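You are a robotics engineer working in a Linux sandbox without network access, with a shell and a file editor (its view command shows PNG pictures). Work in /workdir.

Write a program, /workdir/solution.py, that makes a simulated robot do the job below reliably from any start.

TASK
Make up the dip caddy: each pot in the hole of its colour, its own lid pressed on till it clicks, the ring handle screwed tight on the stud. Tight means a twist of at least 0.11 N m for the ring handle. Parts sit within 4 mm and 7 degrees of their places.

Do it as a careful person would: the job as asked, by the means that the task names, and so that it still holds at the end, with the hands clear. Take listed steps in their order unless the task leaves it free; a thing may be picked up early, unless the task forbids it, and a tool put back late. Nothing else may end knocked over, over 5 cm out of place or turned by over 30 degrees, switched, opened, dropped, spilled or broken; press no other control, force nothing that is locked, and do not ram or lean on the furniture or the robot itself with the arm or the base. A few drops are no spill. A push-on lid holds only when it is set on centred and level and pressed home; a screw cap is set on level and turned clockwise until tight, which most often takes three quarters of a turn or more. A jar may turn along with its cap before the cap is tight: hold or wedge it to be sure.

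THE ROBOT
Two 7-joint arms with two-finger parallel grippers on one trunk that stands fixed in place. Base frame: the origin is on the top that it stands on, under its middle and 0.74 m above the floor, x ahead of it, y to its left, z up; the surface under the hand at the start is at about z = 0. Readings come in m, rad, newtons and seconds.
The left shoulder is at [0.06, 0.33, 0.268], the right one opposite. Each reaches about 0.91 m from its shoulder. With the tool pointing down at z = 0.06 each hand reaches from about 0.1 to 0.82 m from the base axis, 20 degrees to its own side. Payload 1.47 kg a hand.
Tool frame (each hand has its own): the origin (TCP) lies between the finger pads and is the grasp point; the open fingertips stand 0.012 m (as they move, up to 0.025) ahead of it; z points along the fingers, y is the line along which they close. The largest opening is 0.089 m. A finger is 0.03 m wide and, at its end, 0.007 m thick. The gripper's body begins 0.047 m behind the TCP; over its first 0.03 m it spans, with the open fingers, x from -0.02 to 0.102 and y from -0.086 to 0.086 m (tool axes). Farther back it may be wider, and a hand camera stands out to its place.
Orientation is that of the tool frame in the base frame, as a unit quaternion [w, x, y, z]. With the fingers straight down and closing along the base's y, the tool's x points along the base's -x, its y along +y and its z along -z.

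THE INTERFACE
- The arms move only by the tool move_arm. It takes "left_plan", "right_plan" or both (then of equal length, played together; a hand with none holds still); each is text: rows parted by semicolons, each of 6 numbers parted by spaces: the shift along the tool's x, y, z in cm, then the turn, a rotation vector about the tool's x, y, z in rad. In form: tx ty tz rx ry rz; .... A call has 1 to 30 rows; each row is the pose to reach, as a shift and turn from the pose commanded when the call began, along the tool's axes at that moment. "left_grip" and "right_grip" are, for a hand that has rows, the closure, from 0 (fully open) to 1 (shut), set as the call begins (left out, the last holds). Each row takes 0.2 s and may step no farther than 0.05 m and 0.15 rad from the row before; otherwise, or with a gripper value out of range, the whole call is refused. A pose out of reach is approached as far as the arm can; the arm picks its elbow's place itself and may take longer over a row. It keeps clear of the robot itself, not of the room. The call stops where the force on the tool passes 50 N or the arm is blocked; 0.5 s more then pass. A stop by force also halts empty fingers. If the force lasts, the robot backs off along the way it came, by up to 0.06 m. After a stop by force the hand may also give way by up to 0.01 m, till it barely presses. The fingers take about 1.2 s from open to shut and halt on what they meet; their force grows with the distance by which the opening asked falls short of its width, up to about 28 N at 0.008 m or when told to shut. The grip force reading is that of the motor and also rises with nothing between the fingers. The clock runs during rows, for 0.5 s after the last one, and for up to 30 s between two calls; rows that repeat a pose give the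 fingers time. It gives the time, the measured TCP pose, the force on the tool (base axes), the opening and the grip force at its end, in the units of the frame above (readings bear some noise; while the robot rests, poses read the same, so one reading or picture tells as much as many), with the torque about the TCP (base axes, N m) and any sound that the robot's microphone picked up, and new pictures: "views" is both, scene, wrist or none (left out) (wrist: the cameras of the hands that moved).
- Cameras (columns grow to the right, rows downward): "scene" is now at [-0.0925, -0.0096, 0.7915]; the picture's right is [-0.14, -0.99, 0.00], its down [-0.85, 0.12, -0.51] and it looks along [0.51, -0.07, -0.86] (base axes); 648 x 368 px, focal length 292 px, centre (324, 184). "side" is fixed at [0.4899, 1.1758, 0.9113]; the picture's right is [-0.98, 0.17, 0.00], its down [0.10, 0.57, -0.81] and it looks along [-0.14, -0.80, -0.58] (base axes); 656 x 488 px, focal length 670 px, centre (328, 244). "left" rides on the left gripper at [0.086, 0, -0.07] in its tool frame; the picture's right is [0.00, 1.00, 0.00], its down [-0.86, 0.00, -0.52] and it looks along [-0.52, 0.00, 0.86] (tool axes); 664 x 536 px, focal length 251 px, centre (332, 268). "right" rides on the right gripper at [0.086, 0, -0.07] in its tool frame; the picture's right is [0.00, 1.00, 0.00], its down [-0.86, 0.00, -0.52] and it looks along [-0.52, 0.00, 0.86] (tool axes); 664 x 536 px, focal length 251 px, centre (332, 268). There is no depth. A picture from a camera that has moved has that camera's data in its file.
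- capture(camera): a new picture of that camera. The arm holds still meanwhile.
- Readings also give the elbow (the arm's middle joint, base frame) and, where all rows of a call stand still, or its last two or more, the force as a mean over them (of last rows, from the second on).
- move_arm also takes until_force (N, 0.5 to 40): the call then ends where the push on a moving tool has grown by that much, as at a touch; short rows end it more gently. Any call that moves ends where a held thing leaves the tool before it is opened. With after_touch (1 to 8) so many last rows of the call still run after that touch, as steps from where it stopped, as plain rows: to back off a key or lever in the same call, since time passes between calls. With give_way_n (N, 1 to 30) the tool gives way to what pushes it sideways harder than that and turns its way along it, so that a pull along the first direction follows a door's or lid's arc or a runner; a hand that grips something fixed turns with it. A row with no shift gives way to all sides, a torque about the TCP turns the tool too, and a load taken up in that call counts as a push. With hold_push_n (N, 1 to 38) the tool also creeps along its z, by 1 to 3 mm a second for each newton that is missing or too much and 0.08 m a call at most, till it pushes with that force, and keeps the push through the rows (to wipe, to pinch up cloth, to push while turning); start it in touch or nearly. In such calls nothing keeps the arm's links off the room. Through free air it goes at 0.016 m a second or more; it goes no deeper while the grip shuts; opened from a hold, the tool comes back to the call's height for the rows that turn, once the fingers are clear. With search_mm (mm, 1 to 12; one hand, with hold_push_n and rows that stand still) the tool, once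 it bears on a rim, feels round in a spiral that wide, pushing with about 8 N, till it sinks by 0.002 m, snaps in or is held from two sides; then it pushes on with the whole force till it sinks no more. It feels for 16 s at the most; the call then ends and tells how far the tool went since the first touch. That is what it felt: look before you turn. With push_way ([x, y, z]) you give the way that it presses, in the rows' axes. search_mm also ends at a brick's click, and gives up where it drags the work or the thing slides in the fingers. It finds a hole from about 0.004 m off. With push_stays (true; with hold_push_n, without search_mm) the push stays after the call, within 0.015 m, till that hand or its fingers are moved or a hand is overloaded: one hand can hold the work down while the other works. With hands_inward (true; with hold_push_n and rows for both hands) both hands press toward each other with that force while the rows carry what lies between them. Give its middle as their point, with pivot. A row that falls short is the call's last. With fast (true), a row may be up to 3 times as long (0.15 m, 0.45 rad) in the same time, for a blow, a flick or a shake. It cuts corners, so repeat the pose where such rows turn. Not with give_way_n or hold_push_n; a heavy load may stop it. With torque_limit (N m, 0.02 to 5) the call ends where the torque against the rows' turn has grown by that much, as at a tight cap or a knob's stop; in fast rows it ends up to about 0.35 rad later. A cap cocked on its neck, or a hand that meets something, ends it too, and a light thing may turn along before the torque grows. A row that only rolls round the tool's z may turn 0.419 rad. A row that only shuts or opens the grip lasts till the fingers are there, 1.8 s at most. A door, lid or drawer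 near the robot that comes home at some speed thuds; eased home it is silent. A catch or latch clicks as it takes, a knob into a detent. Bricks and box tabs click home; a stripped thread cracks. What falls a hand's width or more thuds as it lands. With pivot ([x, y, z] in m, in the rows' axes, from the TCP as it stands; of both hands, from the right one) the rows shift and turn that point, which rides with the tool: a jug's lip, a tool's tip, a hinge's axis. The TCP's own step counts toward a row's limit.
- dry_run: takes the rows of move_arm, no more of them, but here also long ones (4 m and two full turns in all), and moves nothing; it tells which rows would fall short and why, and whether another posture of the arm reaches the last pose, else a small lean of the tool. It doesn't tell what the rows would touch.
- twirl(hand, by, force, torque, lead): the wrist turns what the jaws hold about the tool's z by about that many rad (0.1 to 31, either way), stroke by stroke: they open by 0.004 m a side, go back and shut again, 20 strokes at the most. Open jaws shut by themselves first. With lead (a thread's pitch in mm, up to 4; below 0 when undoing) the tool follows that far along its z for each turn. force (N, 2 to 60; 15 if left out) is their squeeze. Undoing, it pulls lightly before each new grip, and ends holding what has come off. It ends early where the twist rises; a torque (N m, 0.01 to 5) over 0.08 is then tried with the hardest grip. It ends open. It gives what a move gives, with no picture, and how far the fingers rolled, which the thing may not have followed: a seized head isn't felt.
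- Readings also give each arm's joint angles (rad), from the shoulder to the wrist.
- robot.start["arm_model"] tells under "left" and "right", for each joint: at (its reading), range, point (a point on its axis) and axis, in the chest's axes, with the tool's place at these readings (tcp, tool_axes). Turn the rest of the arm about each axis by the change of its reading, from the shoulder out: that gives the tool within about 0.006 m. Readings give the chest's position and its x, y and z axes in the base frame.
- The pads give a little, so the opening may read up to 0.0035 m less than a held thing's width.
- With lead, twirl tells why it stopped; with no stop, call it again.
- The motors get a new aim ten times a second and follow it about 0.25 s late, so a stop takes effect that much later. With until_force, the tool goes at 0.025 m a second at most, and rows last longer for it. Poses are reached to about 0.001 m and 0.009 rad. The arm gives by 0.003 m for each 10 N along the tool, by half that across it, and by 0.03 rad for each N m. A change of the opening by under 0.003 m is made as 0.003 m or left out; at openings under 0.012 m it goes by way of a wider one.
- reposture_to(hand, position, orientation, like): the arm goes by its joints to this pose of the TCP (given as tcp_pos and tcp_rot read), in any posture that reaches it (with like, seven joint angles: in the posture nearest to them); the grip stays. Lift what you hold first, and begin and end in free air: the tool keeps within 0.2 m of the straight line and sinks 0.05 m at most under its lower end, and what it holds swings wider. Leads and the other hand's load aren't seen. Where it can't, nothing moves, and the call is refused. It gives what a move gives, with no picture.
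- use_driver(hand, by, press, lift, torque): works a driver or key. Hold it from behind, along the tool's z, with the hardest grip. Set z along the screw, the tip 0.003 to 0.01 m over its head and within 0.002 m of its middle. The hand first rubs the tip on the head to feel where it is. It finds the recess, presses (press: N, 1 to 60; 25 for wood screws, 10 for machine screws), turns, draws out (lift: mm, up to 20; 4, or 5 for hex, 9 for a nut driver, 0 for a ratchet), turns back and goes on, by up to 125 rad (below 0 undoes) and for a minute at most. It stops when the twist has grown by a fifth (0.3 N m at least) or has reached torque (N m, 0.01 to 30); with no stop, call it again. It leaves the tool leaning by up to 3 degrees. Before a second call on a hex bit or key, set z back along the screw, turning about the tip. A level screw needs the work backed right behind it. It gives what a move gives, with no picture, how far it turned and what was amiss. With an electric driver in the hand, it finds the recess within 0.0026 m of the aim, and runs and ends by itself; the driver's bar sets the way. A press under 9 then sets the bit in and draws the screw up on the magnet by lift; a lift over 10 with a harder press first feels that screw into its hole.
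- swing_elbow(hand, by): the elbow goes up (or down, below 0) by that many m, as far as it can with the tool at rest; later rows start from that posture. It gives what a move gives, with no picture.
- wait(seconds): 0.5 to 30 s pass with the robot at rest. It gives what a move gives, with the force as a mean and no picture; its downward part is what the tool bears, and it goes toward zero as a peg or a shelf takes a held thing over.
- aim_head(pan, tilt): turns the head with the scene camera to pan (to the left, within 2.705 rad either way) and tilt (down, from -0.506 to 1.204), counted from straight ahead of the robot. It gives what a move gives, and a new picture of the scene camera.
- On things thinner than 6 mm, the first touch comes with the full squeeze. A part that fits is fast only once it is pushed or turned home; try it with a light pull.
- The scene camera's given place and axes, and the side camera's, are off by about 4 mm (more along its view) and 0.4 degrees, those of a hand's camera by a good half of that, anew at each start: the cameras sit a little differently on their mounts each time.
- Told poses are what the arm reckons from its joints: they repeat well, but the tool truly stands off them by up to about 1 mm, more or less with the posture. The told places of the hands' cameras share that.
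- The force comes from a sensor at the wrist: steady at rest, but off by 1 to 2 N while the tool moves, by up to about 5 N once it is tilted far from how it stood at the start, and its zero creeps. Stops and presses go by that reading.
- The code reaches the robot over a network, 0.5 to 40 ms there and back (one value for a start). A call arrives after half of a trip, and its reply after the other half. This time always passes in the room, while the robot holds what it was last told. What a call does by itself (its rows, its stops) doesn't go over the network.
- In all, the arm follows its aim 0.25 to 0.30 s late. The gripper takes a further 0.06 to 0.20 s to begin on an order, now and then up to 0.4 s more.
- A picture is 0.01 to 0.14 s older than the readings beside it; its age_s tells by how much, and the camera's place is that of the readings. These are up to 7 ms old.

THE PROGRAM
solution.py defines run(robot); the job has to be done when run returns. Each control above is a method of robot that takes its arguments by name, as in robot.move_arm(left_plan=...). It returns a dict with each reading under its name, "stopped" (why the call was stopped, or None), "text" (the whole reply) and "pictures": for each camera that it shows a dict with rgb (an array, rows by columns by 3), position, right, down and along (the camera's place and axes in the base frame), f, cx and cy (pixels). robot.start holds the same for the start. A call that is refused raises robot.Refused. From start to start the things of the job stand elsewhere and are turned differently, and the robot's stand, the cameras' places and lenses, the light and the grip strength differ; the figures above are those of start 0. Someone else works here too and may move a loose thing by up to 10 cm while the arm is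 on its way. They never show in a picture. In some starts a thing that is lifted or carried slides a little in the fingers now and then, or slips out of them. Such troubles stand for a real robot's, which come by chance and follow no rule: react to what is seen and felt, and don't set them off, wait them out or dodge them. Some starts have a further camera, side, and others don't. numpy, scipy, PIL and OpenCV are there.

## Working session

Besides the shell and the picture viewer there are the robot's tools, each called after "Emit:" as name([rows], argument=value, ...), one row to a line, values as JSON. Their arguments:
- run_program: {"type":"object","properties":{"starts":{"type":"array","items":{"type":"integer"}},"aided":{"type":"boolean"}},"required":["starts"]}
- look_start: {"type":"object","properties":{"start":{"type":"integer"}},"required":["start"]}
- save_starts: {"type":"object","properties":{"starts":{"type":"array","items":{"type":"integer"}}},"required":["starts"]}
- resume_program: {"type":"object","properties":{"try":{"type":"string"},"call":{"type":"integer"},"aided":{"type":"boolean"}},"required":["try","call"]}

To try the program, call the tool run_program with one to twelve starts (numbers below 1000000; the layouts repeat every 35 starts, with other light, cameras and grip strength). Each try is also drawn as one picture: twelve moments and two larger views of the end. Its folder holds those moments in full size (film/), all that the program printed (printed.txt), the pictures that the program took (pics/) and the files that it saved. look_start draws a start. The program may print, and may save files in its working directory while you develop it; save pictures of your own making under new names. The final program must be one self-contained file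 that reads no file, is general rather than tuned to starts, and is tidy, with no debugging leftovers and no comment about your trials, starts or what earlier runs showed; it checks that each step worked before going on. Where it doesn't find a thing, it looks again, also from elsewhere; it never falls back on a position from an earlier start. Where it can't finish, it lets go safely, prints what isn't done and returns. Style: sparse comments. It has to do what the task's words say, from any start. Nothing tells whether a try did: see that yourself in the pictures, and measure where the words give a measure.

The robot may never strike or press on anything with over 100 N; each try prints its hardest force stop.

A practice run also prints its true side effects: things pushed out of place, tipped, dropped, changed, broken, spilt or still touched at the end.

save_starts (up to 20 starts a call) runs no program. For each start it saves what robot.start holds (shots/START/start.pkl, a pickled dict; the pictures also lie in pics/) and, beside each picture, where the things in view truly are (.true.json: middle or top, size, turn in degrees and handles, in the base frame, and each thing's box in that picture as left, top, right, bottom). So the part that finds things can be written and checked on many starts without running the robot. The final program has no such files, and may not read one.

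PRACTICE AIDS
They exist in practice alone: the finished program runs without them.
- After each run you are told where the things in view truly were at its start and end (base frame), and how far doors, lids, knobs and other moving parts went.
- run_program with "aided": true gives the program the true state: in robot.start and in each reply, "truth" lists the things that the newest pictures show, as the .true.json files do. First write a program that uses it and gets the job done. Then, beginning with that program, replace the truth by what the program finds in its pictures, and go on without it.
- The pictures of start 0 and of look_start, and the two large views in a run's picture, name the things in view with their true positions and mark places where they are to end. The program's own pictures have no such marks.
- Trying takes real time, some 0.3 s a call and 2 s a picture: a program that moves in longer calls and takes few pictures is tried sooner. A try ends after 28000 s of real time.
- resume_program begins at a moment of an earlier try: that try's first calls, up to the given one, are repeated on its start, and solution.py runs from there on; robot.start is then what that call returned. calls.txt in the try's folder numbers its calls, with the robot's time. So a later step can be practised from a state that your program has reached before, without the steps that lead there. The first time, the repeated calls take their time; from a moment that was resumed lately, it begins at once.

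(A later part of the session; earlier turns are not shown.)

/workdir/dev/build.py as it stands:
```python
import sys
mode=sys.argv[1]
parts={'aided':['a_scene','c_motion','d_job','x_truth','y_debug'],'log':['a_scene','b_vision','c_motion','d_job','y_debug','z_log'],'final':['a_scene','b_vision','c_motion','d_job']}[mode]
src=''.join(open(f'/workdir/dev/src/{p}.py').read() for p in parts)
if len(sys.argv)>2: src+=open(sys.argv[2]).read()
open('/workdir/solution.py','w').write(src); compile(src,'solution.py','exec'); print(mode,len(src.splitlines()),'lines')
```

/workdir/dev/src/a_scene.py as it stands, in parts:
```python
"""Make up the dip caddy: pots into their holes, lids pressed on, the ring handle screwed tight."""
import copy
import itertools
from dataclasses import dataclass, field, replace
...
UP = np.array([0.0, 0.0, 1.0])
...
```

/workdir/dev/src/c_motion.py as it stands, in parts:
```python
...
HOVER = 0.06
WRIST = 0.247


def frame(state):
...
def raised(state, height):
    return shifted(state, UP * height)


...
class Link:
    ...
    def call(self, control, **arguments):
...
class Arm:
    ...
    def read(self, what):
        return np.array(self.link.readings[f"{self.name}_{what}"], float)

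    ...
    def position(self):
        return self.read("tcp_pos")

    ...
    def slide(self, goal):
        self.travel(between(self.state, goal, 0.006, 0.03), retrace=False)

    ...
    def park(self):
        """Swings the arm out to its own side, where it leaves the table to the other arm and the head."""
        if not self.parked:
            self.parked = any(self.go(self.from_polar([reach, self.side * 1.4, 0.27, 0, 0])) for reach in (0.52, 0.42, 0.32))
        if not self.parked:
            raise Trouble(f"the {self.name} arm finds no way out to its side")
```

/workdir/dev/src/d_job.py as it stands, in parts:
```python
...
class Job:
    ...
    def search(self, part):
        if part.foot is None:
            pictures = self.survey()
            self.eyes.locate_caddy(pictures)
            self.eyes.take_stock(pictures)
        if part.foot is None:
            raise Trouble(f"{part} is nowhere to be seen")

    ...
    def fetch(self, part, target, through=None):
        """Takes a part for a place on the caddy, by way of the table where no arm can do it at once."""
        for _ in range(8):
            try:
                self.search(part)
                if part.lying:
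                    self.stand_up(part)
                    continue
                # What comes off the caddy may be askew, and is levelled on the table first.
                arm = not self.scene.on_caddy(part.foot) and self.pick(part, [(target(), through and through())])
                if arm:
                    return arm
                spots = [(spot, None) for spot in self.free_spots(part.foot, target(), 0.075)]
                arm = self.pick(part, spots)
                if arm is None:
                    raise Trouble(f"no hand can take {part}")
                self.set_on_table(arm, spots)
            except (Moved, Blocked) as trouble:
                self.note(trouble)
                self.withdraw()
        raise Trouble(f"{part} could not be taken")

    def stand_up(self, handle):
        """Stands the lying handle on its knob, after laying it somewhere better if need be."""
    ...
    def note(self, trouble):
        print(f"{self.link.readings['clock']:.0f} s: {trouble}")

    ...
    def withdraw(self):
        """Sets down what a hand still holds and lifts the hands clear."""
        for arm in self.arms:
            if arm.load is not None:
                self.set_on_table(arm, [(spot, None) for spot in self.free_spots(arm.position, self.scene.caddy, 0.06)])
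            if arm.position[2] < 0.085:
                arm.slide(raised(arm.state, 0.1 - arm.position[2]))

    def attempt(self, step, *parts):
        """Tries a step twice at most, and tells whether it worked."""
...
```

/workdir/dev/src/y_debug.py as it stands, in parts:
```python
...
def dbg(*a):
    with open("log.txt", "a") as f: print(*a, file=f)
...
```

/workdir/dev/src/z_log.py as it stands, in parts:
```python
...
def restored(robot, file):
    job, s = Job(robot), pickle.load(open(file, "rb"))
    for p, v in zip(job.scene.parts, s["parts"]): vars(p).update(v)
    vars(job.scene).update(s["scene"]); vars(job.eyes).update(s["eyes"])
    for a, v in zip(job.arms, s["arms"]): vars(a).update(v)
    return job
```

Emit:
resume_program(try="022_start8", call=398, aided=true)

```text
start 8: the program ran to its end; ended at 561 s after 14 calls; force stops 0; side effects: none; picture: runs/024_start8/film.png
truly, at the start (base frame, m): black dip caddy middle [0.29, 0.15, 0.019], turned -90.0 degrees; garlic dip pot middle [0.266, 0.478, 0.02], turned 9.0 degrees; hot dip pot middle [0.066, 0.137, 0.02], turned -61.0 degrees; herb dip pot middle [0.399, 0.427, 0.02], turned -87.0 degrees; almond dip pot middle [0.287, 0.387, 0.02], turned -36.0 degrees; gravy dip pot middle [0.433, 0.242, 0.02], turned 149.0 degrees; mustard dip pot middle [0.502, 0.465, 0.02], turned -69.0 degrees; white dip lid middle [0.103, -0.032, 0.005], turned -130.0 degrees; red dip lid middle [0.197, -0.183, 0.005], turned 11.0 degrees; green dip lid middle [0.301, -0.053, 0.005], turned -117.0 degrees; orange dip lid middle [0.401, -0.093, 0.005], turned -91.0 degrees; brown dip lid middle [0.407, -0.288, 0.005], turned 118.0 degrees; yellow dip lid middle [0.451, -0.187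, 0.005], turned 130.0 degrees; ring handle middle [0.435, 0.023, 0.01], turned 151.0 degrees; leaflet middle [0.593, 0.189, 0.133], turned -92.0 degrees
truly, at the end (base frame, m): black dip caddy middle [0.291, 0.151, 0.019], turned -90.0 degrees; garlic dip pot middle [0.335, 0.232, 0.026], turned -48.0 degrees; hot dip pot middle [0.336, 0.151, 0.026], turned -19.0 degrees; herb dip pot middle [0.336, 0.07, 0.026], turned -147.0 degrees; almond dip pot middle [0.247, 0.23, 0.026], turned -76.0 degrees; gravy dip pot middle [0.246, 0.151, 0.026], turned 149.0 degrees; mustard dip pot middle [0.247, 0.072, 0.026], turned -129.0 degrees; white dip lid middle [0.335, 0.232, 0.044], turned -130.0 degrees; red dip lid middle [0.336, 0.151, 0.044], turned 52.0 degrees; green dip lid middle [0.336, 0.07, 0.044], turned -97.0 degrees; orange dip lid middle [0.247, 0.23, 0.044], turned -71.0 degrees; brown dip lid middle [0.246, 0.151, 0.044], turned 158.0 degrees; yellow dip lid middle [0.247, 0.072, 0.044], turned 170.0 degrees; ring handle middle [0.291, 0.151, 0.092], turned 135.0 degrees; leaflet middle [0.593, 0.189, 0.133], turned -92.0 degrees
```

```bash
cd /workdir && cat runs/024_start8/log.txt | cut -c1-330; cat runs/024_start8/dry.txt | cut -c1-250; python3 - <<'E'
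import json,glob,numpy as np
v=[]
for f in sorted(glob.glob('/workdir/runs/0[12]*/meta.jsonl')):
    for l in open(f):
        r=json.loads(l)
        c=r['camera']
        if c in('left','right'): v.append([*r['readings'][c+'_elbow'],*r['readings'][c+'_joint angles'],1 if c=='left' else -1,*r['readings'][c+'_tcp_pos']])
v=np.array(v)
print('elbow z',np.percentile(v[:,2],[0,1,5,25,50]))
sh=np.c_[np.full(len(v),.06),.33*v[:,10]]
b=np.arctan2(v[:,12]-sh[:,1],v[:,11]-sh[:,0]); e=v[:,:2]-sh
lat=(-np.sin(b)*e[:,0]+np.cos(b)*e[:,1])*v[:,10]
print('lateral (outward +)',np.percentile(lat,[0,1,5,25,50,75,95,99,100]).round(3))
E
```

```text
[-0.798 -1.412  0.908  2.494  0.929  1.81   3.025] [-0.109  0.098  0.346] [ 0.2905      0.1505      0.2272     -2.97131905 -0.00415716]
clock: 559.8
left_tcp_pos: [0.2905, 0.1505, 0.2269]
left_tcp_rot: [0.001, -0.085, 0.996, 0.001]
left_force: [-0.7, -0.4, 0.2]
left_moment: [0.06, -0.09, -0.01]
left_width: 0.0664
left_gripper_force: 0.0
left_joint angles: [-0.764, -1.368, 0.911, 2.498, 0.908, 1.772, 3.051]
left_elbow: [-0.1139, 0.10
[-0.764 -1.368  0.911  2.498  0.908  1.772  3.051] [-0.1139  0.106   0.3579] [ 2.90500000e-01  1.50500000e-01  2.26900000e-01 -2.97132052e+00
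 -2.16364676e-03]
clock: 560.6
left_tcp_pos: [0.2906, 0.1505, 0.2269]
left_tcp_rot: [0.001, -0.085, 0.996, 0.001]
left_force: [-0.6, -0.2, 0.1]
left_moment: [0.03, -0.08, 0.0]
left_width: 0.0664
left_gripper_force: 0.1
left_joint angles: [-0.764, -1.37, 0.909, 2.498, 0.908, 1.772, 3.051]
left_elbow: [-0.1139, 0.106, 
[-0.764 -1.37   0.909  2.498  0.908  1.772  3.051] [-0.1139  0.106   0.3579] [ 2.90600000e-01  1.50500000e-01  2.26900000e-01 -2.97132052e+00
 -2.16364676e-03]
the left arm finds no way out to its side
[-0.764 -1.37   0.909  2.498  0.908  1.772  3.051] [-0.1139  0.106   0.3579] [ 2.90600000e-01  1.50500000e-01  2.26900000e-01 -2.97132052e+00
 -2.16364676e-03]
561 left r 0.52 b 80 z 0.27 tw 0 p 0 ow 1, 2, 3, 4, 5, 6 (row 1: the arm would meet the robot's body; short by 0.076 m and 0.489 rad; another posture of the arm reaches the last pose)
561 left r 0.52 b 80 z 0.27 tw 0 p 0 ow 1, 2, 3, 4, 5, 6 (row 1: the arm would meet the robot's body; short by 0.078 m and 0.506 rad; another posture of the arm reaches the last pose)
561 left r 0.52 b 80 z 0.27 tw 0 p 0 ow 1, 2, 3, 4, 5, 6 (row 1: the arm would meet the robot's body; short by 0.106 m and 0.506 rad; another posture of the arm reaches the last pose)
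561 left r 0.52 b 80 z 0.27 tw 0 p 0 ow 1, 2, 3, 4, 5, 6, 7 (row 1: the arm would meet the robot's body; short by 0.072 m and 0.0 rad; another posture of the arm reaches the last pose)
561 left r 0.42 b 80 z 0.27 tw 0 p 0 ow 1, 2, 3, 4, 5, 6 (row 1: the arm would meet the robot's body; short by 0.072 m and 0.489 rad; another posture of the arm reaches the last pose)
561 left r 0.42 b 80 z 0.27 tw 0 p 0 ow 1, 2, 3, 4, 5, 6 (row 1: the arm would meet the robot's body; short by 0.074 m and 0.489 rad; another posture of the arm reaches the last pose)
561 left r 0.42 b 80 z 0.27 tw 0 p 0 ow 1, 2, 3, 4, 5, 6, 7 (row 1: the arm would meet the robot's body; short by 0.072 m and 0.0 rad; another posture of the arm reaches the last pose)
561 left r 0.42 b 80 z 0.27 tw 0 p 0 ow 1, 2, 3, 4, 5, 6 (row 1: the arm would meet the robot's body; short by 0.102 m and 0.506 rad; another posture of the arm reaches the last pose)
561 left r 0.32 b 80 z 0.27 tw 0 p 0 ow 1, 2, 3, 4, 5, 6 (row 1: the arm would meet the robot's body; short by 0.069 m and 0.506 rad; another posture of the arm reaches the last pose)
561 left r 0.32 b 80 z 0.27 tw 0 p 0 ow 1, 2, 3, 4, 5, 6 (row 1: the arm would meet the robot's body; short by 0.07 m and 0.506 rad; another posture of the arm reaches the last pose)
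561 left r 0.32 b 80 z 0.27 tw 0 p 0 ow 1, 2, 3, 4, 5, 6 (row 1: the arm would meet the robot's body; short by 0.069 m and 0.506 rad; another posture of the arm reaches the last pose)
561 left r 0.32 b 80 z 0.27 tw 0 p 0 ow 1, 2, 3, 4, 5, 6 (row 1: the arm would meet the robot's body; short by 0.071 m and 0.506 rad; another posture of the arm reaches the last pose)
elbow z [0.2119  0.2629  0.32055 0.476   0.5131 ]
lateral (outward +) [-0.295 -0.227 -0.152 -0.031  0.01   0.139  0.259  0.287  0.297]
```

```bash
cd /workdir && python3 - <<'E'
import json,glob,numpy as np
from scipy.spatial.transform import Rotation
wrap=lambda a:(a+np.pi)%(2*np.pi)-np.pi
v=[]
for f in sorted(glob.glob('/workdir/runs/0[12]*/meta.jsonl')):
    for l in open(f):
        r=json.loads(l)
        for c in('left','right'):
            R=r['readings']; s=1 if c=='left' else -1
            p=R[c+'_tcp_pos']; q=np.array(R[c+'_joint angles']); A=Rotation.from_quat(np.roll(R[c+'_tcp_rot'],-1)).as_matrix()
            h=np.arctan2(A[0,1],-A[1,1]); b=np.arctan2(p[1]-.33*s,p[0]-.06)
            v.append([wrap(h-b-s*q[6]),*q,np.degrees(np.arccos(-A[2,2])),s])
v=np.array(v); print(np.degrees(np.percentile(np.abs(v[:,0]),[50,90,99,99.9,100])))
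np.set_printoptions(precision=2,suppress=True,linewidth=150)
print(v[np.argsort(-np.abs(v[:,0]))[:12]])
E
```

```text
[ 15.61960947  44.91286611  86.9450104  174.13640557 174.25099713]
[[ 3.04  1.66 -0.91 -2.8   0.58  2.87 -1.67 -3.04   nan  1.  ]
 [ 3.04  1.66 -0.91 -2.8   0.58  2.88 -1.67 -3.04   nan  1.  ]
 [ 3.04  1.66 -0.91 -2.8   0.58  2.87 -1.67 -3.04   nan  1.  ]
 [ 3.04  1.65 -0.91 -2.79  0.58  2.86 -1.67 -3.04   nan  1.  ]
 [ 3.04  1.66 -0.91 -2.8   0.58  2.87 -1.67 -3.04   nan  1.  ]
 [ 3.04  1.66 -0.91 -2.8   0.58  2.87 -1.67 -3.04   nan  1.  ]
 [ 3.04  1.66 -0.91 -2.8   0.58  2.87 -1.67 -3.04   nan  1.  ]
 [ 3.04  1.66 -0.91 -2.8   0.58  2.87 -1.67 -3.04   nan  1.  ]
 [ 3.04  1.66 -0.91 -2.8   0.58  2.87 -1.67 -3.04   nan  1.  ]
 [ 3.04  1.66 -0.91 -2.8   0.58  2.87 -1.67 -3.04   nan  1.  ]
 [ 3.04  1.65 -0.91 -2.79  0.59  2.87 -1.67 -3.04   nan  1.  ]
 [ 3.04  1.65 -0.91 -2.79  0.58  2.86 -1.67 -3.04   nan  1.  ]]<stdin>:12: RuntimeWarning: invalid value encountered in arccos
```

```bash
cd /workdir && python3 - <<'E'
import json,glob,numpy as np
from scipy.spatial.transform import Rotation
wrap=lambda a:(a+np.pi)%(2*np.pi)-np.pi
np.set_printoptions(precision=2,suppress=True,linewidth=150)
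for f in sorted(glob.glob('/workdir/runs/0[12]*/meta.jsonl')):
    last={}
    for l in open(f):
        r=json.loads(l)
        for c in('left','right'):
            R=r['readings']; s=1 if c=='left' else -1
            p=R[c+'_tcp_pos']; q=np.array(R[c+'_joint angles']); A=Rotation.from_quat(np.roll(R[c+'_tcp_rot'],-1)).as_matrix()
            h=np.arctan2(A[0,1],-A[1,1]); b=np.arctan2(p[1]-.33*s,p[0]-.06)
            d=wrap(h-b-s*q[6])
            if abs(d)>1.3 and (c not in last or np.abs(last[c]-q).max()>.1):
                print(f.split('/')[-2],R['clock'],c,r['tag'],r['part'],f'd {np.degrees(d):.0f} tw {np.degrees(wrap(h-b)):.0f}',q,np.array(p),np.array(R[c+'_elbow'])); last[c]=q
E
```

```text
011_start0 596.6 right set_on_table the ring handle d 103 tw -73 [ 2.76  0.24 -0.18  2.81 -0.55  1.47  3.06] [ 0.1  -0.2   0.09] [-0.05 -0.28  0.54]
012_start17 396.6 left reach_for the ring handle d -100 tw 41 [ 0.99  0.35 -0.12  2.23 -1.75  0.68  2.46] [ 0.48 -0.02  0.09] [0.15 0.21 0.53]
012_start3 534.7 right set_on_table the ring handle d -83 tw -61 [ 1.72  1.1  -0.16  1.69  1.75 -1.31 -0.38] [0.31 0.12 0.09] [ 0.03 -0.05  0.35]
013_start12 495.4 right reach_for the ring handle d -115 tw 0 [ 1.88  0.61 -0.79  2.03  2.39  0.26 -2.  ] [0.36 0.19 0.09] [ 0.03 -0.13  0.49]
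013_start28 468.4 left reach_for the ring handle d 148 tw -4 [ 1.49  0.42 -0.51  2.16  2.78  0.39 -2.65] [ 0.39 -0.15  0.09] [0.1  0.17 0.52]
013_start32 430.6 right reach_for the ring handle d 87 tw -61 [ 0.02  0.1  -0.51  2.59 -1.31  0.95  2.58] [ 0.3  -0.64  0.09] [ 0.14 -0.35  0.55]
013_start38 439.9 right reach_for the ring handle d 124 tw -6 [ 0.16  0.4   0.95  2.33 -2.47  0.36  2.28] [0.27 0.15 0.09] [ 0.19 -0.27  0.53]
014_start1 431.9 right grab the ring handle d 94 tw -60 [ 0.98 -0.18 -1.01  2.81 -1.35  1.17  2.68] [ 0.32 -0.5   0.09] [ 0.08 -0.38  0.56]
015_start5 432.9 right _look2 the ring handle d 101 tw -48 [ 1.57  0.03 -1.06  2.69 -1.6   0.84  2.6 ] [ 0.45 -0.27  0.09] [ 0.11 -0.3   0.56]
020_start11 444.2 right grab the ring handle d -97 tw 31 [ 1.3   0.71 -1.92  2.94  2.    1.12 -2.23] [ 0.37 -0.5   0.09] [ 0.16 -0.17  0.5 ]
020_start16 334.9 left aim the yellow pot d 85 tw -6 [ 1.61  0.27 -0.37  2.27  1.67  0.06 -1.58] [ 0.3  -0.15  0.1 ] [0.07 0.2  0.54]
020_start16 356.3 left grab the white lid d 174 tw 0 [ 1.66 -0.91 -2.8   0.58  2.88 -1.67 -3.04] [0.15 0.84 0.27] [0.1  0.59 0.41]
020_start16 606.0 left grab the ring handle d 130 tw -45 [ 2.03 -1.6  -1.4   2.73  1.66 -0.83 -3.06] [0.3  0.09 0.09] [0.23 0.57 0.27]
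020_start16 619.2 left set_on_table the ring handle d 147 tw 17 [ 3.03 -1.19 -2.03  1.65  2.64 -1.65 -2.28] [0.3  0.15 0.11] [0.34 0.31 0.36]
020_start16 642.4 left grab the ring handle d 171 tw -0 [ 1.59 -0.9  -2.63  0.65  2.75 -1.66 -2.99] [0.15 0.84 0.27] [0.09 0.59 0.41]
020_start18 323.0 right survey the white pot d 88 tw 1 [ 0.53 -1.72 -0.28  2.19 -0.96  2.62  1.53] [-0.   -0.59  0.36] [-0.19 -0.49  0.27]
020_start18 410.8 right survey the white pot d 77 tw -0 [ 0.9  -1.75 -0.3   2.08 -1.26  2.7   1.34] [ 0.07 -0.67  0.36] [-0.11 -0.57  0.27]
020_start18 437.3 left survey the white pot d -75 tw -0 [ 0.2  -1.61 -0.43  2.25 -0.94  2.36  1.3 ] [-0.    0.59  0.36] [-0.22  0.41  0.3 ]
020_start18 451.3 right survey the white pot d 87 tw -0 [ 1.4  -1.71 -0.29  2.21 -0.95  2.6   1.52] [ 0.23 -0.54  0.36] [ 0.02 -0.62  0.28]
020_start18 453.5 right survey the white pot d 100 tw -0 [ 0.77 -1.76 -0.17  2.15 -0.92  2.81  1.75] [-0.   -0.59  0.36] [-0.15 -0.54  0.26]
020_start18 523.0 left survey the white pot d -76 tw 0 [ 0.86 -1.74 -0.33  2.08 -1.24  2.67  1.33] [0.07 0.67 0.36] [-0.12  0.57  0.27]
020_start18 539.4 right survey the white pot d 77 tw -0 [ 0.91 -1.76 -0.3   2.08 -1.26  2.71  1.35] [ 0.07 -0.67  0.36] [-0.11 -0.57  0.26]
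020_start18 560.5 left survey the white pot d -87 tw 0 [ 1.42 -1.72 -0.29  2.2  -0.96  2.61  1.52] [0.23 0.54 0.36] [0.03 0.63 0.28]
020_start18 562.7 left survey the white pot d -101 tw -0 [ 0.78 -1.76 -0.16  2.15 -0.91  2.81  1.77] [-0.    0.59  0.36] [-0.14  0.55  0.26]
020_start18 575.7 right survey the white pot d 87 tw -0 [ 1.41 -1.72 -0.3   2.21 -0.96  2.6   1.52] [ 0.23 -0.54  0.36] [ 0.03 -0.63  0.28]
020_start18 578.0 right survey the white pot d 101 tw -0 [ 0.77 -1.76 -0.17  2.15 -0.91  2.81  1.77] [-0.   -0.59  0.36] [-0.15 -0.54  0.26]
020_start21 694.4 right survey the ring handle d 87 tw -0 [ 0.52 -1.71 -0.29  2.2  -0.96  2.61  1.52] [-0.   -0.59  0.36] [-0.19 -0.49  0.28]
020_start21 780.0 right survey the ring handle d 76 tw -0 [ 0.87 -1.74 -0.33  2.08 -1.25  2.68  1.33] [ 0.07 -0.67  0.36] [-0.12 -0.57  0.27]
020_start21 815.1 left survey the ring handle d -85 tw -0 [ 1.37 -1.71 -0.31  2.21 -0.96  2.57  1.49] [0.23 0.54 0.36] [0.02 0.62 0.28]
020_start21 818.2 left survey the ring handle d -102 tw 0 [ 0.79 -1.76 -0.16  2.15 -0.9   2.82  1.78] [-0.    0.59  0.36] [-0.14  0.55  0.26]
020_start21 831.6 right survey the ring handle d 78 tw -0 [ 1.19 -1.64 -0.39  2.24 -0.95  2.43  1.36] [ 0.23 -0.54  0.36] [-0.03 -0.61  0.3 ]
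020_start21 833.9 right survey the ring handle d 94 tw 0 [ 0.65 -1.74 -0.23  2.17 -0.94  2.71  1.64] [-0.   -0.59  0.36] [-0.17 -0.52  0.27]
020_start21 901.8 left survey the ring handle d -77 tw 0 [ 0.91 -1.75 -0.29  2.08 -1.26  2.71  1.35] [0.07 0.67 0.36] [-0.11  0.57  0.26]
020_start21 918.0 right survey the ring handle d 76 tw -0 [ 0.87 -1.75 -0.33  2.09 -1.25  2.67  1.33] [ 0.07 -0.67  0.36] [-0.12 -0.57  0.27]
020_start21 939.8 left survey the ring handle d -88 tw -0 [ 1.41 -1.71 -0.29  2.2  -0.95  2.61  1.52] [0.23 0.54 0.36] [0.03 0.63 0.28]
020_start21 942.9 left survey the ring handle d -103 tw 0 [ 0.81 -1.77 -0.15  2.15 -0.9   2.83  1.79] [-0.    0.59  0.36] [-0.14  0.55  0.26]
020_start21 955.4 right survey the ring handle d 88 tw -0 [ 1.42 -1.71 -0.29  2.2  -0.95  2.62  1.54] [ 0.23 -0.54  0.36] [ 0.03 -0.63  0.28]
020_start21 957.7 right survey the ring handle d 101 tw -0 [ 0.79 -1.76 -0.16  2.15 -0.91  2.81  1.77] [-0.   -0.59  0.36] [-0.14 -0.55  0.26]
020_start8 479.2 left grab the ring handle d -99 tw -9 [ 2.58 -0.87 -1.87  2.37 -2.43  0.4   1.58] [ 0.38 -0.07  0.09] [0.28 0.41 0.45]
```

```bash
cd /workdir && ls runs/020_start16/states | sed -n 5,9p; awk '$2>330 && $2<360' runs/020_start16/calls.txt | grep -v dry; python3 - <<'E'
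import json,glob,numpy as np
np.set_printoptions(precision=2,suppress=True,linewidth=150)
for f in sorted(glob.glob('/workdir/runs/020*/meta.jsonl'))[:4]:
    seen=set()
    for l in open(f):
        R=json.loads(l)['readings']
        for c in('left','right'):
            p=R[c+'_tcp_pos']
            if abs(p[1])>.8:
                k=(c,tuple(np.round(R[c+'_joint angles'],1)))
                if k not in seen: seen.add(k); print(f[-22:-11],c,np.array(R[c+'_joint angles']))
E
```

```text
0205.1_brown_pot.pkl
0231.9_yellow_pot.pkl
0341.0_white_lid.pkl
0385.8_red_lid.pkl
0420.3_green_lid.pkl
223 331.6 s move_arm
224 334.9 s move_arm
225 334.9 s capture
226 338.9 s move_arm
227 340.1 s move_arm
228 341.0 s move_arm
229 341.1 s capture
231 349.6 s move_arm
232 351.9 s move_arm
235 352.9 s move_arm
236 356.3 s move_arm
237 356.3 s capture
020_start10 right [-0.55  0.24 -0.94  1.73  0.2   1.27 -0.14]
020_start10 left [ 0.58 -0.65 -1.6   1.71 -0.67  1.44  0.46]
020_start10 right [ 0.62 -0.45 -1.78  1.72 -0.46  1.34  0.32]
020_start10 right [ 0.59 -0.6  -1.66  1.71 -0.6   1.41  0.42]
020_start10 left [ 0.9  -0.22 -2.21  1.75 -0.19  1.26  0.14]
020_start10 right [ 0.58 -0.75 -1.54  1.69 -0.75  1.5   0.52]
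020_start10 left [-0.27  0.49 -1.39  1.71  0.49  1.36 -0.35]
020_start10 right [ 0.72 -1.27 -1.18  1.64 -1.22  1.92  0.74]
020_start11 right [-0.26  0.48 -1.39  1.72  0.48  1.36 -0.35]
020_start11 left [-0.59  0.22 -0.89  1.74  0.18  1.26 -0.12]
020_start11 right [ 0.94 -0.22 -2.25  1.74 -0.18  1.27  0.13]
020_start11 right [-0.26  0.46 -1.38  1.73  0.46  1.34 -0.32]
020_start11 left [-0.26  0.49 -1.4   1.72  0.5   1.36 -0.35]
020_start14 right [-0.53  0.24 -0.97  1.74  0.2   1.27 -0.14]
020_start14 left [-0.59  0.22 -0.89  1.74  0.18  1.27 -0.13]
020_start14 right [ 0.61 -0.47 -1.76  1.72 -0.48  1.35  0.34]
020_start14 right [-0.3   0.39 -1.29  1.74  0.38  1.31 -0.27]
020_start14 left [-0.36  0.33 -1.19  1.73  0.31  1.3  -0.22]
020_start15 right [-1.44  0.14  0.04  1.74 -0.01  1.26  0.01]
020_start15 left [-0.75  0.19 -0.72  1.74  0.13  1.26 -0.09]
020_start15 right [-1.28  0.14 -0.13  1.75  0.02  1.25 -0.01]
020_start15 right [-2.23  0.24  0.92  1.73 -0.2   1.27  0.14]
020_start15 left [-0.57  0.22 -0.92  1.75  0.18  1.26 -0.13]
020_start15 left [-0.77  0.18 -0.69  1.74  0.12  1.26 -0.09]
020_start15 right [-0.41  0.29 -1.12  1.74  0.27  1.28 -0.19]
```

```bash
cd /workdir && cat > /tmp/e.py <<'E'


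def run(robot):
    job = restored(robot, "/workdir/runs/020_start16/states/0341.0_white_lid.pkl")
    arm = job.arms[0]
    dbg(arm.read("joint angles"), arm.position)
    for dz in (0, 0.1, 0.2):
        try:
            r = job.link.call("reposture_to", hand="left", position=list(arm.position + dz * UP), orientation=list(arm.read("tcp_rot")), like=[-1.4, 0.14, 0, 1.74, 0, 1.26, 0])
            dbg(r["text"]); break
        except Trouble as t: dbg(t)
    dbg(arm.read("joint angles"), arm.position)
E
python3 dev/build.py log /tmp/e.py
```

```text
log 1718 lines
```

Emit:
resume_program(try="020_start16", call=231, aided=true)

```text
start 16: the program ran to its end; ended at 354 s after 1 calls; force stops 0; side effects: none; picture: runs/025_start16/film.png
truly, at the start (base frame, m): black dip caddy middle [0.238, -0.084, 0.019], turned -19.0 degrees; garlic dip pot middle [0.063, 0.094, 0.02], turned 78.0 degrees; hot dip pot middle [0.364, 0.337, 0.02], turned -72.0 degrees; herb dip pot middle [0.188, 0.262, 0.02], turned -133.0 degrees; almond dip pot middle [0.308, 0.148, 0.02], turned -41.0 degrees; gravy dip pot middle [0.452, 0.284, 0.02], turned -135.0 degrees; mustard dip pot middle [0.008, 0.223, 0.02], turned -67.0 degrees; red dip lid middle [0.337, -0.361, 0.005], turned 87.0 degrees; green dip lid middle [0.233, -0.285, 0.005], turned -138.0 degrees; orange dip lid middle [0.538, -0.468, 0.005], turned -129.0 degrees; brown dip lid middle [-0.015, -0.236, 0.005], turned -109.0 degrees; yellow dip lid middle [0.373, -0.476, 0.005], turned 141.0 degrees; ring handle middle [0.491, -0.326, 0.01], turned 62.0 degrees; leaflet middle [0.543, -0.037, 0.133], turned -92.0 degrees
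truly, at the end (base frame, m): black dip caddy middle [0.238, -0.084, 0.019], turned -19.0 degrees; garlic dip pot middle [0.176, -0.015, 0.026], turned 58.0 degrees; hot dip pot middle [0.253, -0.041, 0.026], turned -133.0 degrees; herb dip pot middle [0.328, -0.068, 0.026], turned -152.0 degrees; almond dip pot middle [0.149, -0.099, 0.026], turned -81.0 degrees; gravy dip pot middle [0.223, -0.127, 0.026], turned 165.0 degrees; mustard dip pot middle [0.299, -0.151, 0.026], turned 133.0 degrees; white dip lid middle [0.223, -0.4, 0.005], turned 3.0 degrees; red dip lid middle [0.337, -0.361, 0.005], turned 87.0 degrees; green dip lid middle [0.233, -0.285, 0.005], turned -138.0 degrees; orange dip lid middle [0.538, -0.468, 0.005], turned -129.0 degrees; brown dip lid middle [-0.015, -0.236, 0.005], turned -109.0 degrees; yellow dip lid middle [0.373, -0.476, 0.005], turned 141.0 degrees; ring handle middle [0.491, -0.326, 0.01], turned 62.0 degrees
```

```bash
cd /workdir && cat runs/025_start16/log.txt | cut -c1-400 | head -50
```

```text
[ 0.991 -0.866 -1.634  1.442  2.276 -1.609 -2.468] [0.1399 0.7659 0.2716]
clock: 354.2
left_tcp_pos: [0.1403, 0.7654, 0.2715]
left_tcp_rot: [-0.001, 0.768, 0.641, 0.0]
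left_force: [0.0, 0.4, -0.3]
left_moment: [-0.05, 0.0, 0.0]
left_width: 0.0597
left_gripper_force: 0.0
left_joint angles: [-1.372, -0.117, -0.014, 2.044, -0.003, 1.211, 0.005]
left_elbow: [0.0629, 0.348, 0.5651]
right_tcp_pos: [0.1496, -0.8427, 0.271]
right_tcp_rot: [0.004, 0.766, -0.643, 0.0]
right_force: [-0.1, 0.2, 0.0]
right_moment: [-0.02, -0.01, -0.01]
right_width: 0.0603
right_gripper_force: 0.1
right_joint angles: [-1.473, 0.143, 0.082, 1.745, -0.017, 1.248, 0.01]
right_elbow: [0.0728, -0.4231, 0.5512]
chest position: [-0.0002, 0.0001, 0.2681]
chest axes: [[1.0, 0.0, 0.0], [0.0, 1.0, 0.0], [0.0, 0.0, 1.0]]
head pan, tilt: [0.0, 1.15]
[-1.372 -0.117 -0.014  2.044 -0.003  1.211  0.005] [0.1403 0.7654 0.2715]
```

```bash
cd /workdir && python3 - <<'E'
p='/workdir/dev/src/c_motion.py'; s=open(p).read()
if 'def unflip' not in s:
    s=s.rstrip('\n')+'''

    def unflip(self):
        """Brings a wrist that has folded over backwards into its usual posture, out at the side."""
        if self.read("joint angles")[5] < 0:
            with contextlib.suppress(Trouble):
                self.park()
                self.link.call("reposture_to", hand=self.name, position=self.position.tolist(),
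                               orientation=self.read("tcp_rot").tolist(), like=PARKED_JOINTS)
'''
    s=s.replace("WRIST = 0.247\n","WRIST = 0.247\nPARKED_JOINTS = [-1.4, 0.14, 0.0, 1.74, 0.0, 1.26, 0.0]\n")
    open(p,'w').write(s)
p='/workdir/dev/src/a_scene.py'; s=open(p).read()
if 'import contextlib' not in s:
    s=s.replace("import copy\n","import contextlib\nimport copy\n"); open(p,'w').write(s)
p='/workdir/dev/src/d_job.py'; s=open(p).read()
if 'arm.unflip()' not in s:
    s=s.replace('''                arm.slide(raised(arm.state, 0.1 - arm.position[2]))
''','''                arm.slide(raised(arm.state, 0.1 - arm.position[2]))
            arm.unflip()
''')
    s=s.replace('''            try:
                self.search(part)
                if part.lying:''','''            try:
                self.withdraw()
                self.search(part)
                if part.lying:''')
    s=s.replace('''                self.note(trouble)
                self.withdraw()
''','''                self.note(trouble)
''')
    open(p,'w').write(s)
E
grep -n "unflip\|withdraw" dev/src/*.py; python3 dev/build.py log
```

```text
dev/src/c_motion.py:333:    def unflip(self):
dev/src/d_job.py:283:                self.withdraw()
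dev/src/d_job.py:471:    def withdraw(self):
dev/src/d_job.py:478:            arm.unflip()
dev/src/d_job.py:484:                self.withdraw()
log 1717 lines
```

Emit:
run_program(starts=[18,21,22,25,27,29,31,16], aided=true)

```text
start 18: the program ran to its end; ended at 619 s after 416 calls; force stops 0; side effects: none; picture: runs/026_start18/film.png
truly, at the start (base frame, m): black dip caddy middle [0.284, 0.145, 0.019], turned -92.0 degrees; garlic dip pot middle [0.174, 0.391, 0.02], turned -26.0 degrees; hot dip pot middle [0.097, 0.09, 0.02], turned -95.0 degrees; herb dip pot middle [0.484, 0.394, 0.02], turned 26.0 degrees; almond dip pot middle [0.244, 0.503, 0.02], turned 41.0 degrees; gravy dip pot middle [0.27, 0.367, 0.02], turned -52.0 degrees; mustard dip pot middle [0.357, 0.457, 0.02], turned -115.0 degrees; white dip lid middle [0.454, -0.298, 0.005], turned 125.0 degrees; red dip lid middle [0.278, -0.08, 0.005], turned 87.0 degrees; green dip lid middle [0.148, -0.061, 0.005], turned 99.0 degrees; orange dip lid middle [0.414, -0.17, 0.005], turned 9.0 degrees; brown dip lid middle [0.429, -0.011, 0.005], turned -165.0 degrees; yellow dip lid middle [0.205, -0.23, 0.005], turned 87.0 degrees; ring handle middle [0.362, -0.283, 0.01], turned -4.0 degrees; leaflet middle [0.594, 0.122, 0.133], turned -87.0 degrees
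truly, at the end (base frame, m): black dip caddy middle [0.283, 0.144, 0.019], turned -92.0 degrees; garlic dip pot middle [0.33, 0.222, 0.026], turned -86.0 degrees; hot dip pot middle [0.327, 0.143, 0.026], turned -53.0 degrees; herb dip pot middle [0.327, 0.062, 0.026], turned -40.0 degrees; almond dip pot middle [0.242, 0.224, 0.026], turned -39.0 degrees; gravy dip pot middle [0.238, 0.144, 0.026], turned -112.0 degrees; mustard dip pot middle [0.238, 0.066, 0.026], turned 164.0 degrees; white dip lid middle [0.33, 0.222, 0.044], turned -174.0 degrees; red dip lid middle [0.327, 0.143, 0.044], turned 89.0 degrees; green dip lid middle [0.327, 0.062, 0.044], turned 99.0 degrees; orange dip lid middle [0.242, 0.224, 0.044], turned 49.0 degrees; brown dip lid middle [0.238, 0.144, 0.044], turned 175.0 degrees; yellow dip lid middle [0.238, 0.066, 0.044], turned 127.0 degrees; ring handle middle [0.283, 0.144, 0.088], turned 89.0 degrees
The caddy is made up.

start 21: the program ran to its end; ended at 690 s after 438 calls; force stops 0; side effects: none; picture: runs/026_start21/film.png
truly, at the start (base frame, m): black dip caddy middle [0.317, 0.16, 0.019], turned -93.0 degrees; garlic dip pot middle [0.121, 0.165, 0.02], turned -154.0 degrees; hot dip pot middle [0.363, 0.352, 0.02], turned -155.0 degrees; herb dip pot middle [0.446, 0.445, 0.02], turned 110.0 degrees; almond dip pot middle [0.373, 0.564, 0.02], turned -91.0 degrees; gravy dip pot middle [0.112, 0.472, 0.02], turned 159.0 degrees; mustard dip pot middle [0.202, 0.468, 0.02], turned -122.0 degrees; white dip lid middle [0.56, -0.299, 0.005], turned 174.0 degrees; red dip lid middle [0.166, -0.078, 0.005], turned -45.0 degrees; green dip lid middle [0.354, -0.255, 0.005], turned 125.0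 degrees; orange dip lid middle [0.368, -0.166, 0.005], turned -105.0 degrees; brown dip lid middle [0.379, -0.064, 0.005], turned -61.0 degrees; yellow dip lid middle [0.179, -0.183, 0.005], turned 72.0 degrees; ring handle middle [0.579, -0.147, 0.01], turned 17.0 degrees; leaflet middle [0.549, 0.163, 0.133], turned -90.0 degrees
truly, at the end (base frame, m): black dip caddy middle [0.318, 0.16, 0.019], turned -93.0 degrees; garlic dip pot middle [0.367, 0.235, 0.026], turned -95.0 degrees; hot dip pot middle [0.363, 0.156, 0.026], turned 165.0 degrees; herb dip pot middle [0.358, 0.076, 0.026], turned 70.0 degrees; almond dip pot middle [0.279, 0.242, 0.026], turned -151.0 degrees; gravy dip pot middle [0.274, 0.163, 0.026], turned 41.0 degrees; mustard dip pot middle [0.27, 0.081, 0.026], turned 138.0 degrees; white dip lid middle [0.367, 0.235, 0.044], turned -132.0 degrees; red dip lid middle [0.363, 0.156, 0.044], turned -64.0 degrees; green dip lid middle [0.358, 0.076, 0.044], turned 165.0 degrees; orange dip lid middle [0.279, 0.242, 0.044], turned -66.0 degrees; brown dip lid middle [0.274, 0.163, 0.044], turned -59.0 degrees; yellow dip lid middle [0.27, 0.081, 0.044], turned 91.0 degrees; ring handle middle [0.318, 0.16, 0.088], turned -93.0 degrees
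The caddy is made up.

start 22: the program ran to its end; ended at 650 s after 423 calls; force stops 0; side effects: none; picture: runs/026_start22/film.png
truly, at the start (base frame, m): black dip caddy middle [0.202, 0.114, 0.019], turned 7.0 degrees; garlic dip pot middle [0.53, 0.489, 0.02], turned -130.0 degrees; hot dip pot middle [0.187, 0.291, 0.02], turned 142.0 degrees; herb dip pot middle [0.238, 0.4, 0.02], turned -129.0 degrees; almond dip pot middle [0.349, 0.486, 0.02], turned -102.0 degrees; gravy dip pot middle [0.398, 0.203, 0.02], turned 6.0 degrees; mustard dip pot middle [0.078, 0.472, 0.02], turned -98.0 degrees; white dip lid middle [0.106, -0.072, 0.005], turned 70.0 degrees; red dip lid middle [0.463, -0.12, 0.005], turned -36.0 degrees; green dip lid middle [0.32, -0.189, 0.005], turned -38.0 degrees; orange dip lid middle [0.502, -0.249, 0.005], turned -12.0 degrees; brown dip lid middle [0.202, -0.084, 0.005], turned -110.0 degrees; yellow dip lid middle [0.138, -0.218, 0.005], turned 23.0 degrees; ring handle middle [0.293, -0.062, 0.01], turned 157.0 degrees; leaflet middle [0.56, 0.155, 0.133], turned -93.0 degrees
truly, at the end (base frame, m): black dip caddy middle [0.202, 0.114, 0.019], turned 7.0 degrees; garlic dip pot middle [0.116, 0.149, 0.026], turned 131.0 degrees; hot dip pot middle [0.196, 0.158, 0.026], turned 104.0 degrees; herb dip pot middle [0.274, 0.167, 0.026], turned 169.0 degrees; almond dip pot middle [0.128, 0.059, 0.026], turned 138.0 degrees; gravy dip pot middle [0.209, 0.069, 0.026], turned -12.0 degrees; mustard dip pot middle [0.286, 0.078, 0.026], turned 122.0 degrees; white dip lid middle [0.116, 0.149, 0.044], turned 68.0 degrees; red dip lid middle [0.196, 0.158, 0.044], turned -37.0 degrees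; green dip lid middle [0.274, 0.167, 0.044], turned -19.0 degrees; orange dip lid middle [0.128, 0.059, 0.044], turned 48.0 degrees; brown dip lid middle [0.209, 0.069, 0.044], turned -70.0 degrees; yellow dip lid middle [0.286, 0.078, 0.044], turned 3.0 degrees; ring handle middle [0.202, 0.114, 0.088], turned 7.0 degrees
The caddy is made up.

start 25: the program ran to its end; ended at 747 s after 653 calls; force stops 0; side effects: none; picture: runs/026_start25/film.png
truly, at the start (base frame, m): black dip caddy middle [0.329, -0.045, 0.019], turned -89.0 degrees; garlic dip pot middle [0.37, 0.195, 0.02], turned 64.0 degrees; hot dip pot middle [0.138, -0.023, 0.02], turned -52.0 degrees; herb dip pot middle [0.105, 0.202, 0.02], turned -114.0 degrees; almond dip pot middle [0.187, 0.275, 0.02], turned 71.0 degrees; gravy dip pot middle [0.159, 0.12, 0.02], turned -8.0 degrees; mustard dip pot middle [0.335, 0.336, 0.02], turned 72.0 degrees; white dip lid middle [0.303, -0.402, 0.005], turned 23.0 degrees; red dip lid middle [0.509, -0.386, 0.005], turned 11.0 degrees; green dip lid middle [0.145, -0.249, 0.005], turned 105.0 degrees; orange dip lid middle [0.414, -0.557, 0.005], turned 94.0 degrees; brown dip lid middle [0.328, -0.263, 0.005], turned -168.0 degrees; yellow dip lid middle [0.201, -0.39, 0.005], turned 65.0 degrees; ring handle middle [0.362, -0.419, 0.011], turned -54.0 degrees; leaflet middle [0.597, -0.09, 0.133], turned -92.0 degrees
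truly, at the end (base frame, m): black dip caddy middle [0.329, -0.044, 0.019], turned -90.0 degrees; garlic dip pot middle [0.374, 0.037, 0.026], turned 52.0 degrees; hot dip pot middle [0.374, -0.045, 0.026], turned -72.0 degrees; herb dip pot middle [0.373, -0.124, 0.026], turned 126.0 degrees; almond dip pot middle [0.285, 0.035, 0.026], turned 12.0 degrees; gravy dip pot middle [0.284, -0.045, 0.026], turned -47.0 degrees; mustard dip pot middle [0.287, -0.126, 0.026], turned 12.0 degrees; white dip lid middle [0.374, 0.037, 0.044], turned 103.0 degrees; red dip lid middle [0.374, -0.045, 0.044], turned 71.0 degrees; green dip lid middle [0.373, -0.124, 0.044], turned 105.0 degrees; orange dip lid middle [0.285, 0.035, 0.044], turned 174.0 degrees; brown dip lid middle [0.284, -0.045, 0.044], turned -149.0 degrees; yellow dip lid middle [0.287, -0.126, 0.044], turned 145.0 degrees; ring handle middle [0.329, -0.044, 0.088], turned -90.0 degrees
The caddy is made up.

start 27: the program ran to its end; ended at 690 s after 787 calls; force stops 0; side effects: none; picture: runs/026_start27/film.png
truly, at the start (base frame, m): black dip caddy middle [0.268, 0.155, 0.019], turned 176.0 degrees; garlic dip pot middle [0.313, 0.423, 0.02], turned -58.0 degrees; hot dip pot middle [0.222, 0.579, 0.02], turned -71.0 degrees; herb dip pot middle [0.114, 0.494, 0.02], turned 49.0 degrees; almond dip pot middle [0.351, 0.527, 0.02], turned -36.0 degrees; gravy dip pot middle [0.349, 0.329, 0.02], turned 59.0 degrees; mustard dip pot middle [0.399, 0.417, 0.02], turned 84.0 degrees; white dip lid middle [0.541, -0.113, 0.005], turned 176.0 degrees; red dip lid middle [0.551, -0.248, 0.005], turned 117.0 degrees; green dip lid middle [0.252, -0.075, 0.005], turned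 114.0 degrees; orange dip lid middle [0.357, -0.223, 0.005], turned -46.0 degrees; brown dip lid middle [0.195, -0.198, 0.005], turned 175.0 degrees; yellow dip lid middle [0.258, -0.333, 0.005], turned 19.0 degrees; ring handle middle [0.403, -0.107, 0.01], turned 128.0 degrees; leaflet middle [0.586, 0.164, 0.133], turned -90.0 degrees
truly, at the end (base frame, m): black dip caddy middle [0.268, 0.155, 0.019], turned 176.0 degrees; garlic dip pot middle [0.344, 0.105, 0.026], turned -119.0 degrees; hot dip pot middle [0.265, 0.109, 0.026], turned -170.0 degrees; herb dip pot middle [0.184, 0.117, 0.026], turned -91.0 degrees; almond dip pot middle [0.352, 0.191, 0.026], turned -93.0 degrees; gravy dip pot middle [0.272, 0.199, 0.026], turned 18.0 degrees; mustard dip pot middle [0.191, 0.203, 0.026], turned 24.0 degrees; white dip lid middle [0.344, 0.105, 0.044], turned -64.0 degrees; red dip lid middle [0.265, 0.109, 0.044], turned 157.0 degrees; green dip lid middle [0.184, 0.117, 0.044], turned 94.0 degrees; orange dip lid middle [0.352, 0.191, 0.044], turned -8.0 degrees; brown dip lid middle [0.272, 0.199, 0.044], turned 178.0 degrees; yellow dip lid middle [0.191, 0.203, 0.044], turned 19.0 degrees; ring handle middle [0.268, 0.155, 0.088], turned -4.0 degrees
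The caddy is made up.

start 29: the program ran to its end; ended at 671 s after 460 calls; force stops 0; side effects: none; picture: runs/026_start29/film.png
truly, at the start (base frame, m): black dip caddy middle [0.242, -0.028, 0.019], turned 91.0 degrees; garlic dip pot middle [0.036, 0.174, 0.02], turned 104.0 degrees; hot dip pot middle [0.119, 0.193, 0.02], turned -157.0 degrees; herb dip pot middle [0.346, 0.403, 0.02], turned -158.0 degrees; almond dip pot middle [0.32, 0.255, 0.02], turned -24.0 degrees; gravy dip pot middle [0.22, 0.217, 0.02], turned -173.0 degrees; mustard dip pot middle [0.513, 0.223, 0.02], turned 15.0 degrees; white dip lid middle [0.207, -0.446, 0.005], turned -62.0 degrees; red dip lid middle [0.3, -0.32, 0.005], turned -71.0 degrees; green dip lid middle [0.202, -0.342, 0.005], turned 142.0 degrees; orange dip lid middle [0.391, -0.338, 0.005], turned -38.0 degrees; brown dip lid middle [0.354, -0.219, 0.005], turned 34.0 degrees; yellow dip lid middle [0.015, -0.197, 0.005], turned -29.0 degrees; ring handle middle [0.394, -0.467, 0.01], turned 80.0 degrees; leaflet middle [0.539, -0.044, 0.133], turned -93.0 degrees
truly, at the end (base frame, m): black dip caddy middle [0.242, -0.028, 0.019], turned 91.0 degrees; garlic dip pot middle [0.2, -0.11, 0.026], turned 144.0 degrees; hot dip pot middle [0.198, -0.03, 0.026], turned -159.0 degrees; herb dip pot middle [0.196, 0.052, 0.026], turned 125.0 degrees; almond dip pot middle [0.286, -0.107, 0.026], turned -64.0 degrees; gravy dip pot middle [0.286, -0.027, 0.026], turned 167.0 degrees; mustard dip pot middle [0.284, 0.053, 0.026], turned -105.0 degrees; white dip lid middle [0.2, -0.11, 0.044], turned 38.0 degrees; red dip lid middle [0.198, -0.03, 0.044], turned -40.0 degrees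; green dip lid middle [0.196, 0.052, 0.044], turned 126.0 degrees; orange dip lid middle [0.286, -0.107, 0.044], turned 2.0 degrees; brown dip lid middle [0.286, -0.027, 0.044], turned 34.0 degrees; yellow dip lid middle [0.284, 0.053, 0.044], turned -69.0 degrees; ring handle middle [0.242, -0.028, 0.088], turned -89.0 degrees
The caddy is made up.

start 31: the program ran to its end; ended at 612 s after 400 calls; force stops 0; side effects: none; picture: runs/026_start31/film.png
truly, at the start (base frame, m): black dip caddy middle [0.227, 0.02, 0.019], turned 175.0 degrees; garlic dip pot middle [0.445, 0.379, 0.02], turned 70.0 degrees; hot dip pot middle [0.274, 0.222, 0.02], turned 20.0 degrees; herb dip pot middle [0.403, 0.235, 0.02], turned 174.0 degrees; almond dip pot middle [0.351, 0.449, 0.02], turned 75.0 degrees; gravy dip pot middle [0.298, 0.303, 0.02], turned 95.0 degrees; mustard dip pot middle [0.079, 0.214, 0.02], turned 70.0 degrees; white dip lid middle [0.423, 0.15, 0.005], turned -69.0 degrees; red dip lid middle [0.287, -0.275, 0.005], turned 66.0 degrees; green dip lid middle [0.113, -0.136, 0.005], turned -15.0 degrees; orange dip lid middle [0.025, -0.114, 0.005], turned 26.0 degrees; brown dip lid middle [0.398, -0.141, 0.005], turned -133.0 degrees; yellow dip lid middle [0.21, -0.16, 0.005], turned 169.0 degrees; ring handle middle [0.373, -0.323, 0.01], turned 176.0 degrees; leaflet middle [0.584, 0.028, 0.133], turned -91.0 degrees
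truly, at the end (base frame, m): black dip caddy middle [0.227, 0.021, 0.019], turned 175.0 degrees; garlic dip pot middle [0.302, -0.03, 0.026], turned 10.0 degrees; hot dip pot middle [0.222, -0.025, 0.026], turned -20.0 degrees; herb dip pot middle [0.143, -0.015, 0.026], turned 134.0 degrees; almond dip pot middle [0.309, 0.057, 0.026], turned 15.0 degrees; gravy dip pot middle [0.231, 0.065, 0.026], turned 36.0 degrees; mustard dip pot middle [0.151, 0.071, 0.026], turned 90.0 degrees; white dip lid middle [0.302, -0.03, 0.044], turned -69.0 degrees; red dip lid middle [0.222, -0.025, 0.044], turned 107.0 degrees; green dip lid middle [0.143, -0.015, 0.044], turned -55.0 degrees; orange dip lid middle [0.309, 0.057, 0.044], turned 66.0 degrees; brown dip lid middle [0.231, 0.065, 0.044], turned -133.0 degrees; yellow dip lid middle [0.151, 0.071, 0.044], turned -171.0 degrees; ring handle middle [0.227, 0.021, 0.088], turned 174.0 degrees
The caddy is made up.

start 16: the program ran to its end; ended at 779 s after 479 calls; force stops 0; side effects: none; picture: runs/026_start16/film.png
truly, at the start (base frame, m): black dip caddy middle [0.238, -0.084, 0.019], turned -19.0 degrees; garlic dip pot middle [0.063, 0.094, 0.02], turned 78.0 degrees; hot dip pot middle [0.364, 0.337, 0.02], turned -72.0 degrees; herb dip pot middle [0.188, 0.262, 0.02], turned -133.0 degrees; almond dip pot middle [0.308, 0.148, 0.02], turned -41.0 degrees; gravy dip pot middle [0.452, 0.284, 0.02], turned -135.0 degrees; mustard dip pot middle [0.008, 0.223, 0.02], turned -67.0 degrees; red dip lid middle [0.337, -0.361, 0.005], turned 87.0 degrees; green dip lid middle [0.233, -0.285, 0.005], turned -138.0 degrees; orange dip lid middle [0.538, -0.468, 0.005], turned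 -129.0 degrees; brown dip lid middle [-0.015, -0.236, 0.005], turned -109.0 degrees; yellow dip lid middle [0.373, -0.476, 0.005], turned 141.0 degrees; ring handle middle [0.491, -0.326, 0.01], turned 62.0 degrees; leaflet middle [0.543, -0.037, 0.133], turned -92.0 degrees
truly, at the end (base frame, m): black dip caddy middle [0.237, -0.084, 0.019], turned -19.0 degrees; hot dip pot middle [0.253, -0.041, 0.026], turned -133.0 degrees; almond dip pot middle [0.148, -0.099, 0.026], turned -81.0 degrees; gravy dip pot middle [0.222, -0.127, 0.026], turned 165.0 degrees; mustard dip pot middle [0.297, -0.152, 0.026], turned 93.0 degrees; white dip lid middle [0.178, -0.017, 0.044], turned 103.0 degrees; red dip lid middle [0.253, -0.041, 0.044], turned 126.0 degrees; green dip lid middle [0.329, -0.069, 0.044], turned -139.0 degrees; orange dip lid middle [0.148, -0.099, 0.044], turned -29.0 degrees; brown dip lid middle [0.222, -0.127, 0.044], turned 131.0 degrees; yellow dip lid middle [0.297, -0.152, 0.044], turned -160.0 degrees; ring handle middle [0.237, -0.084, 0.088], turned 160.0 degrees
The caddy is made up.
```

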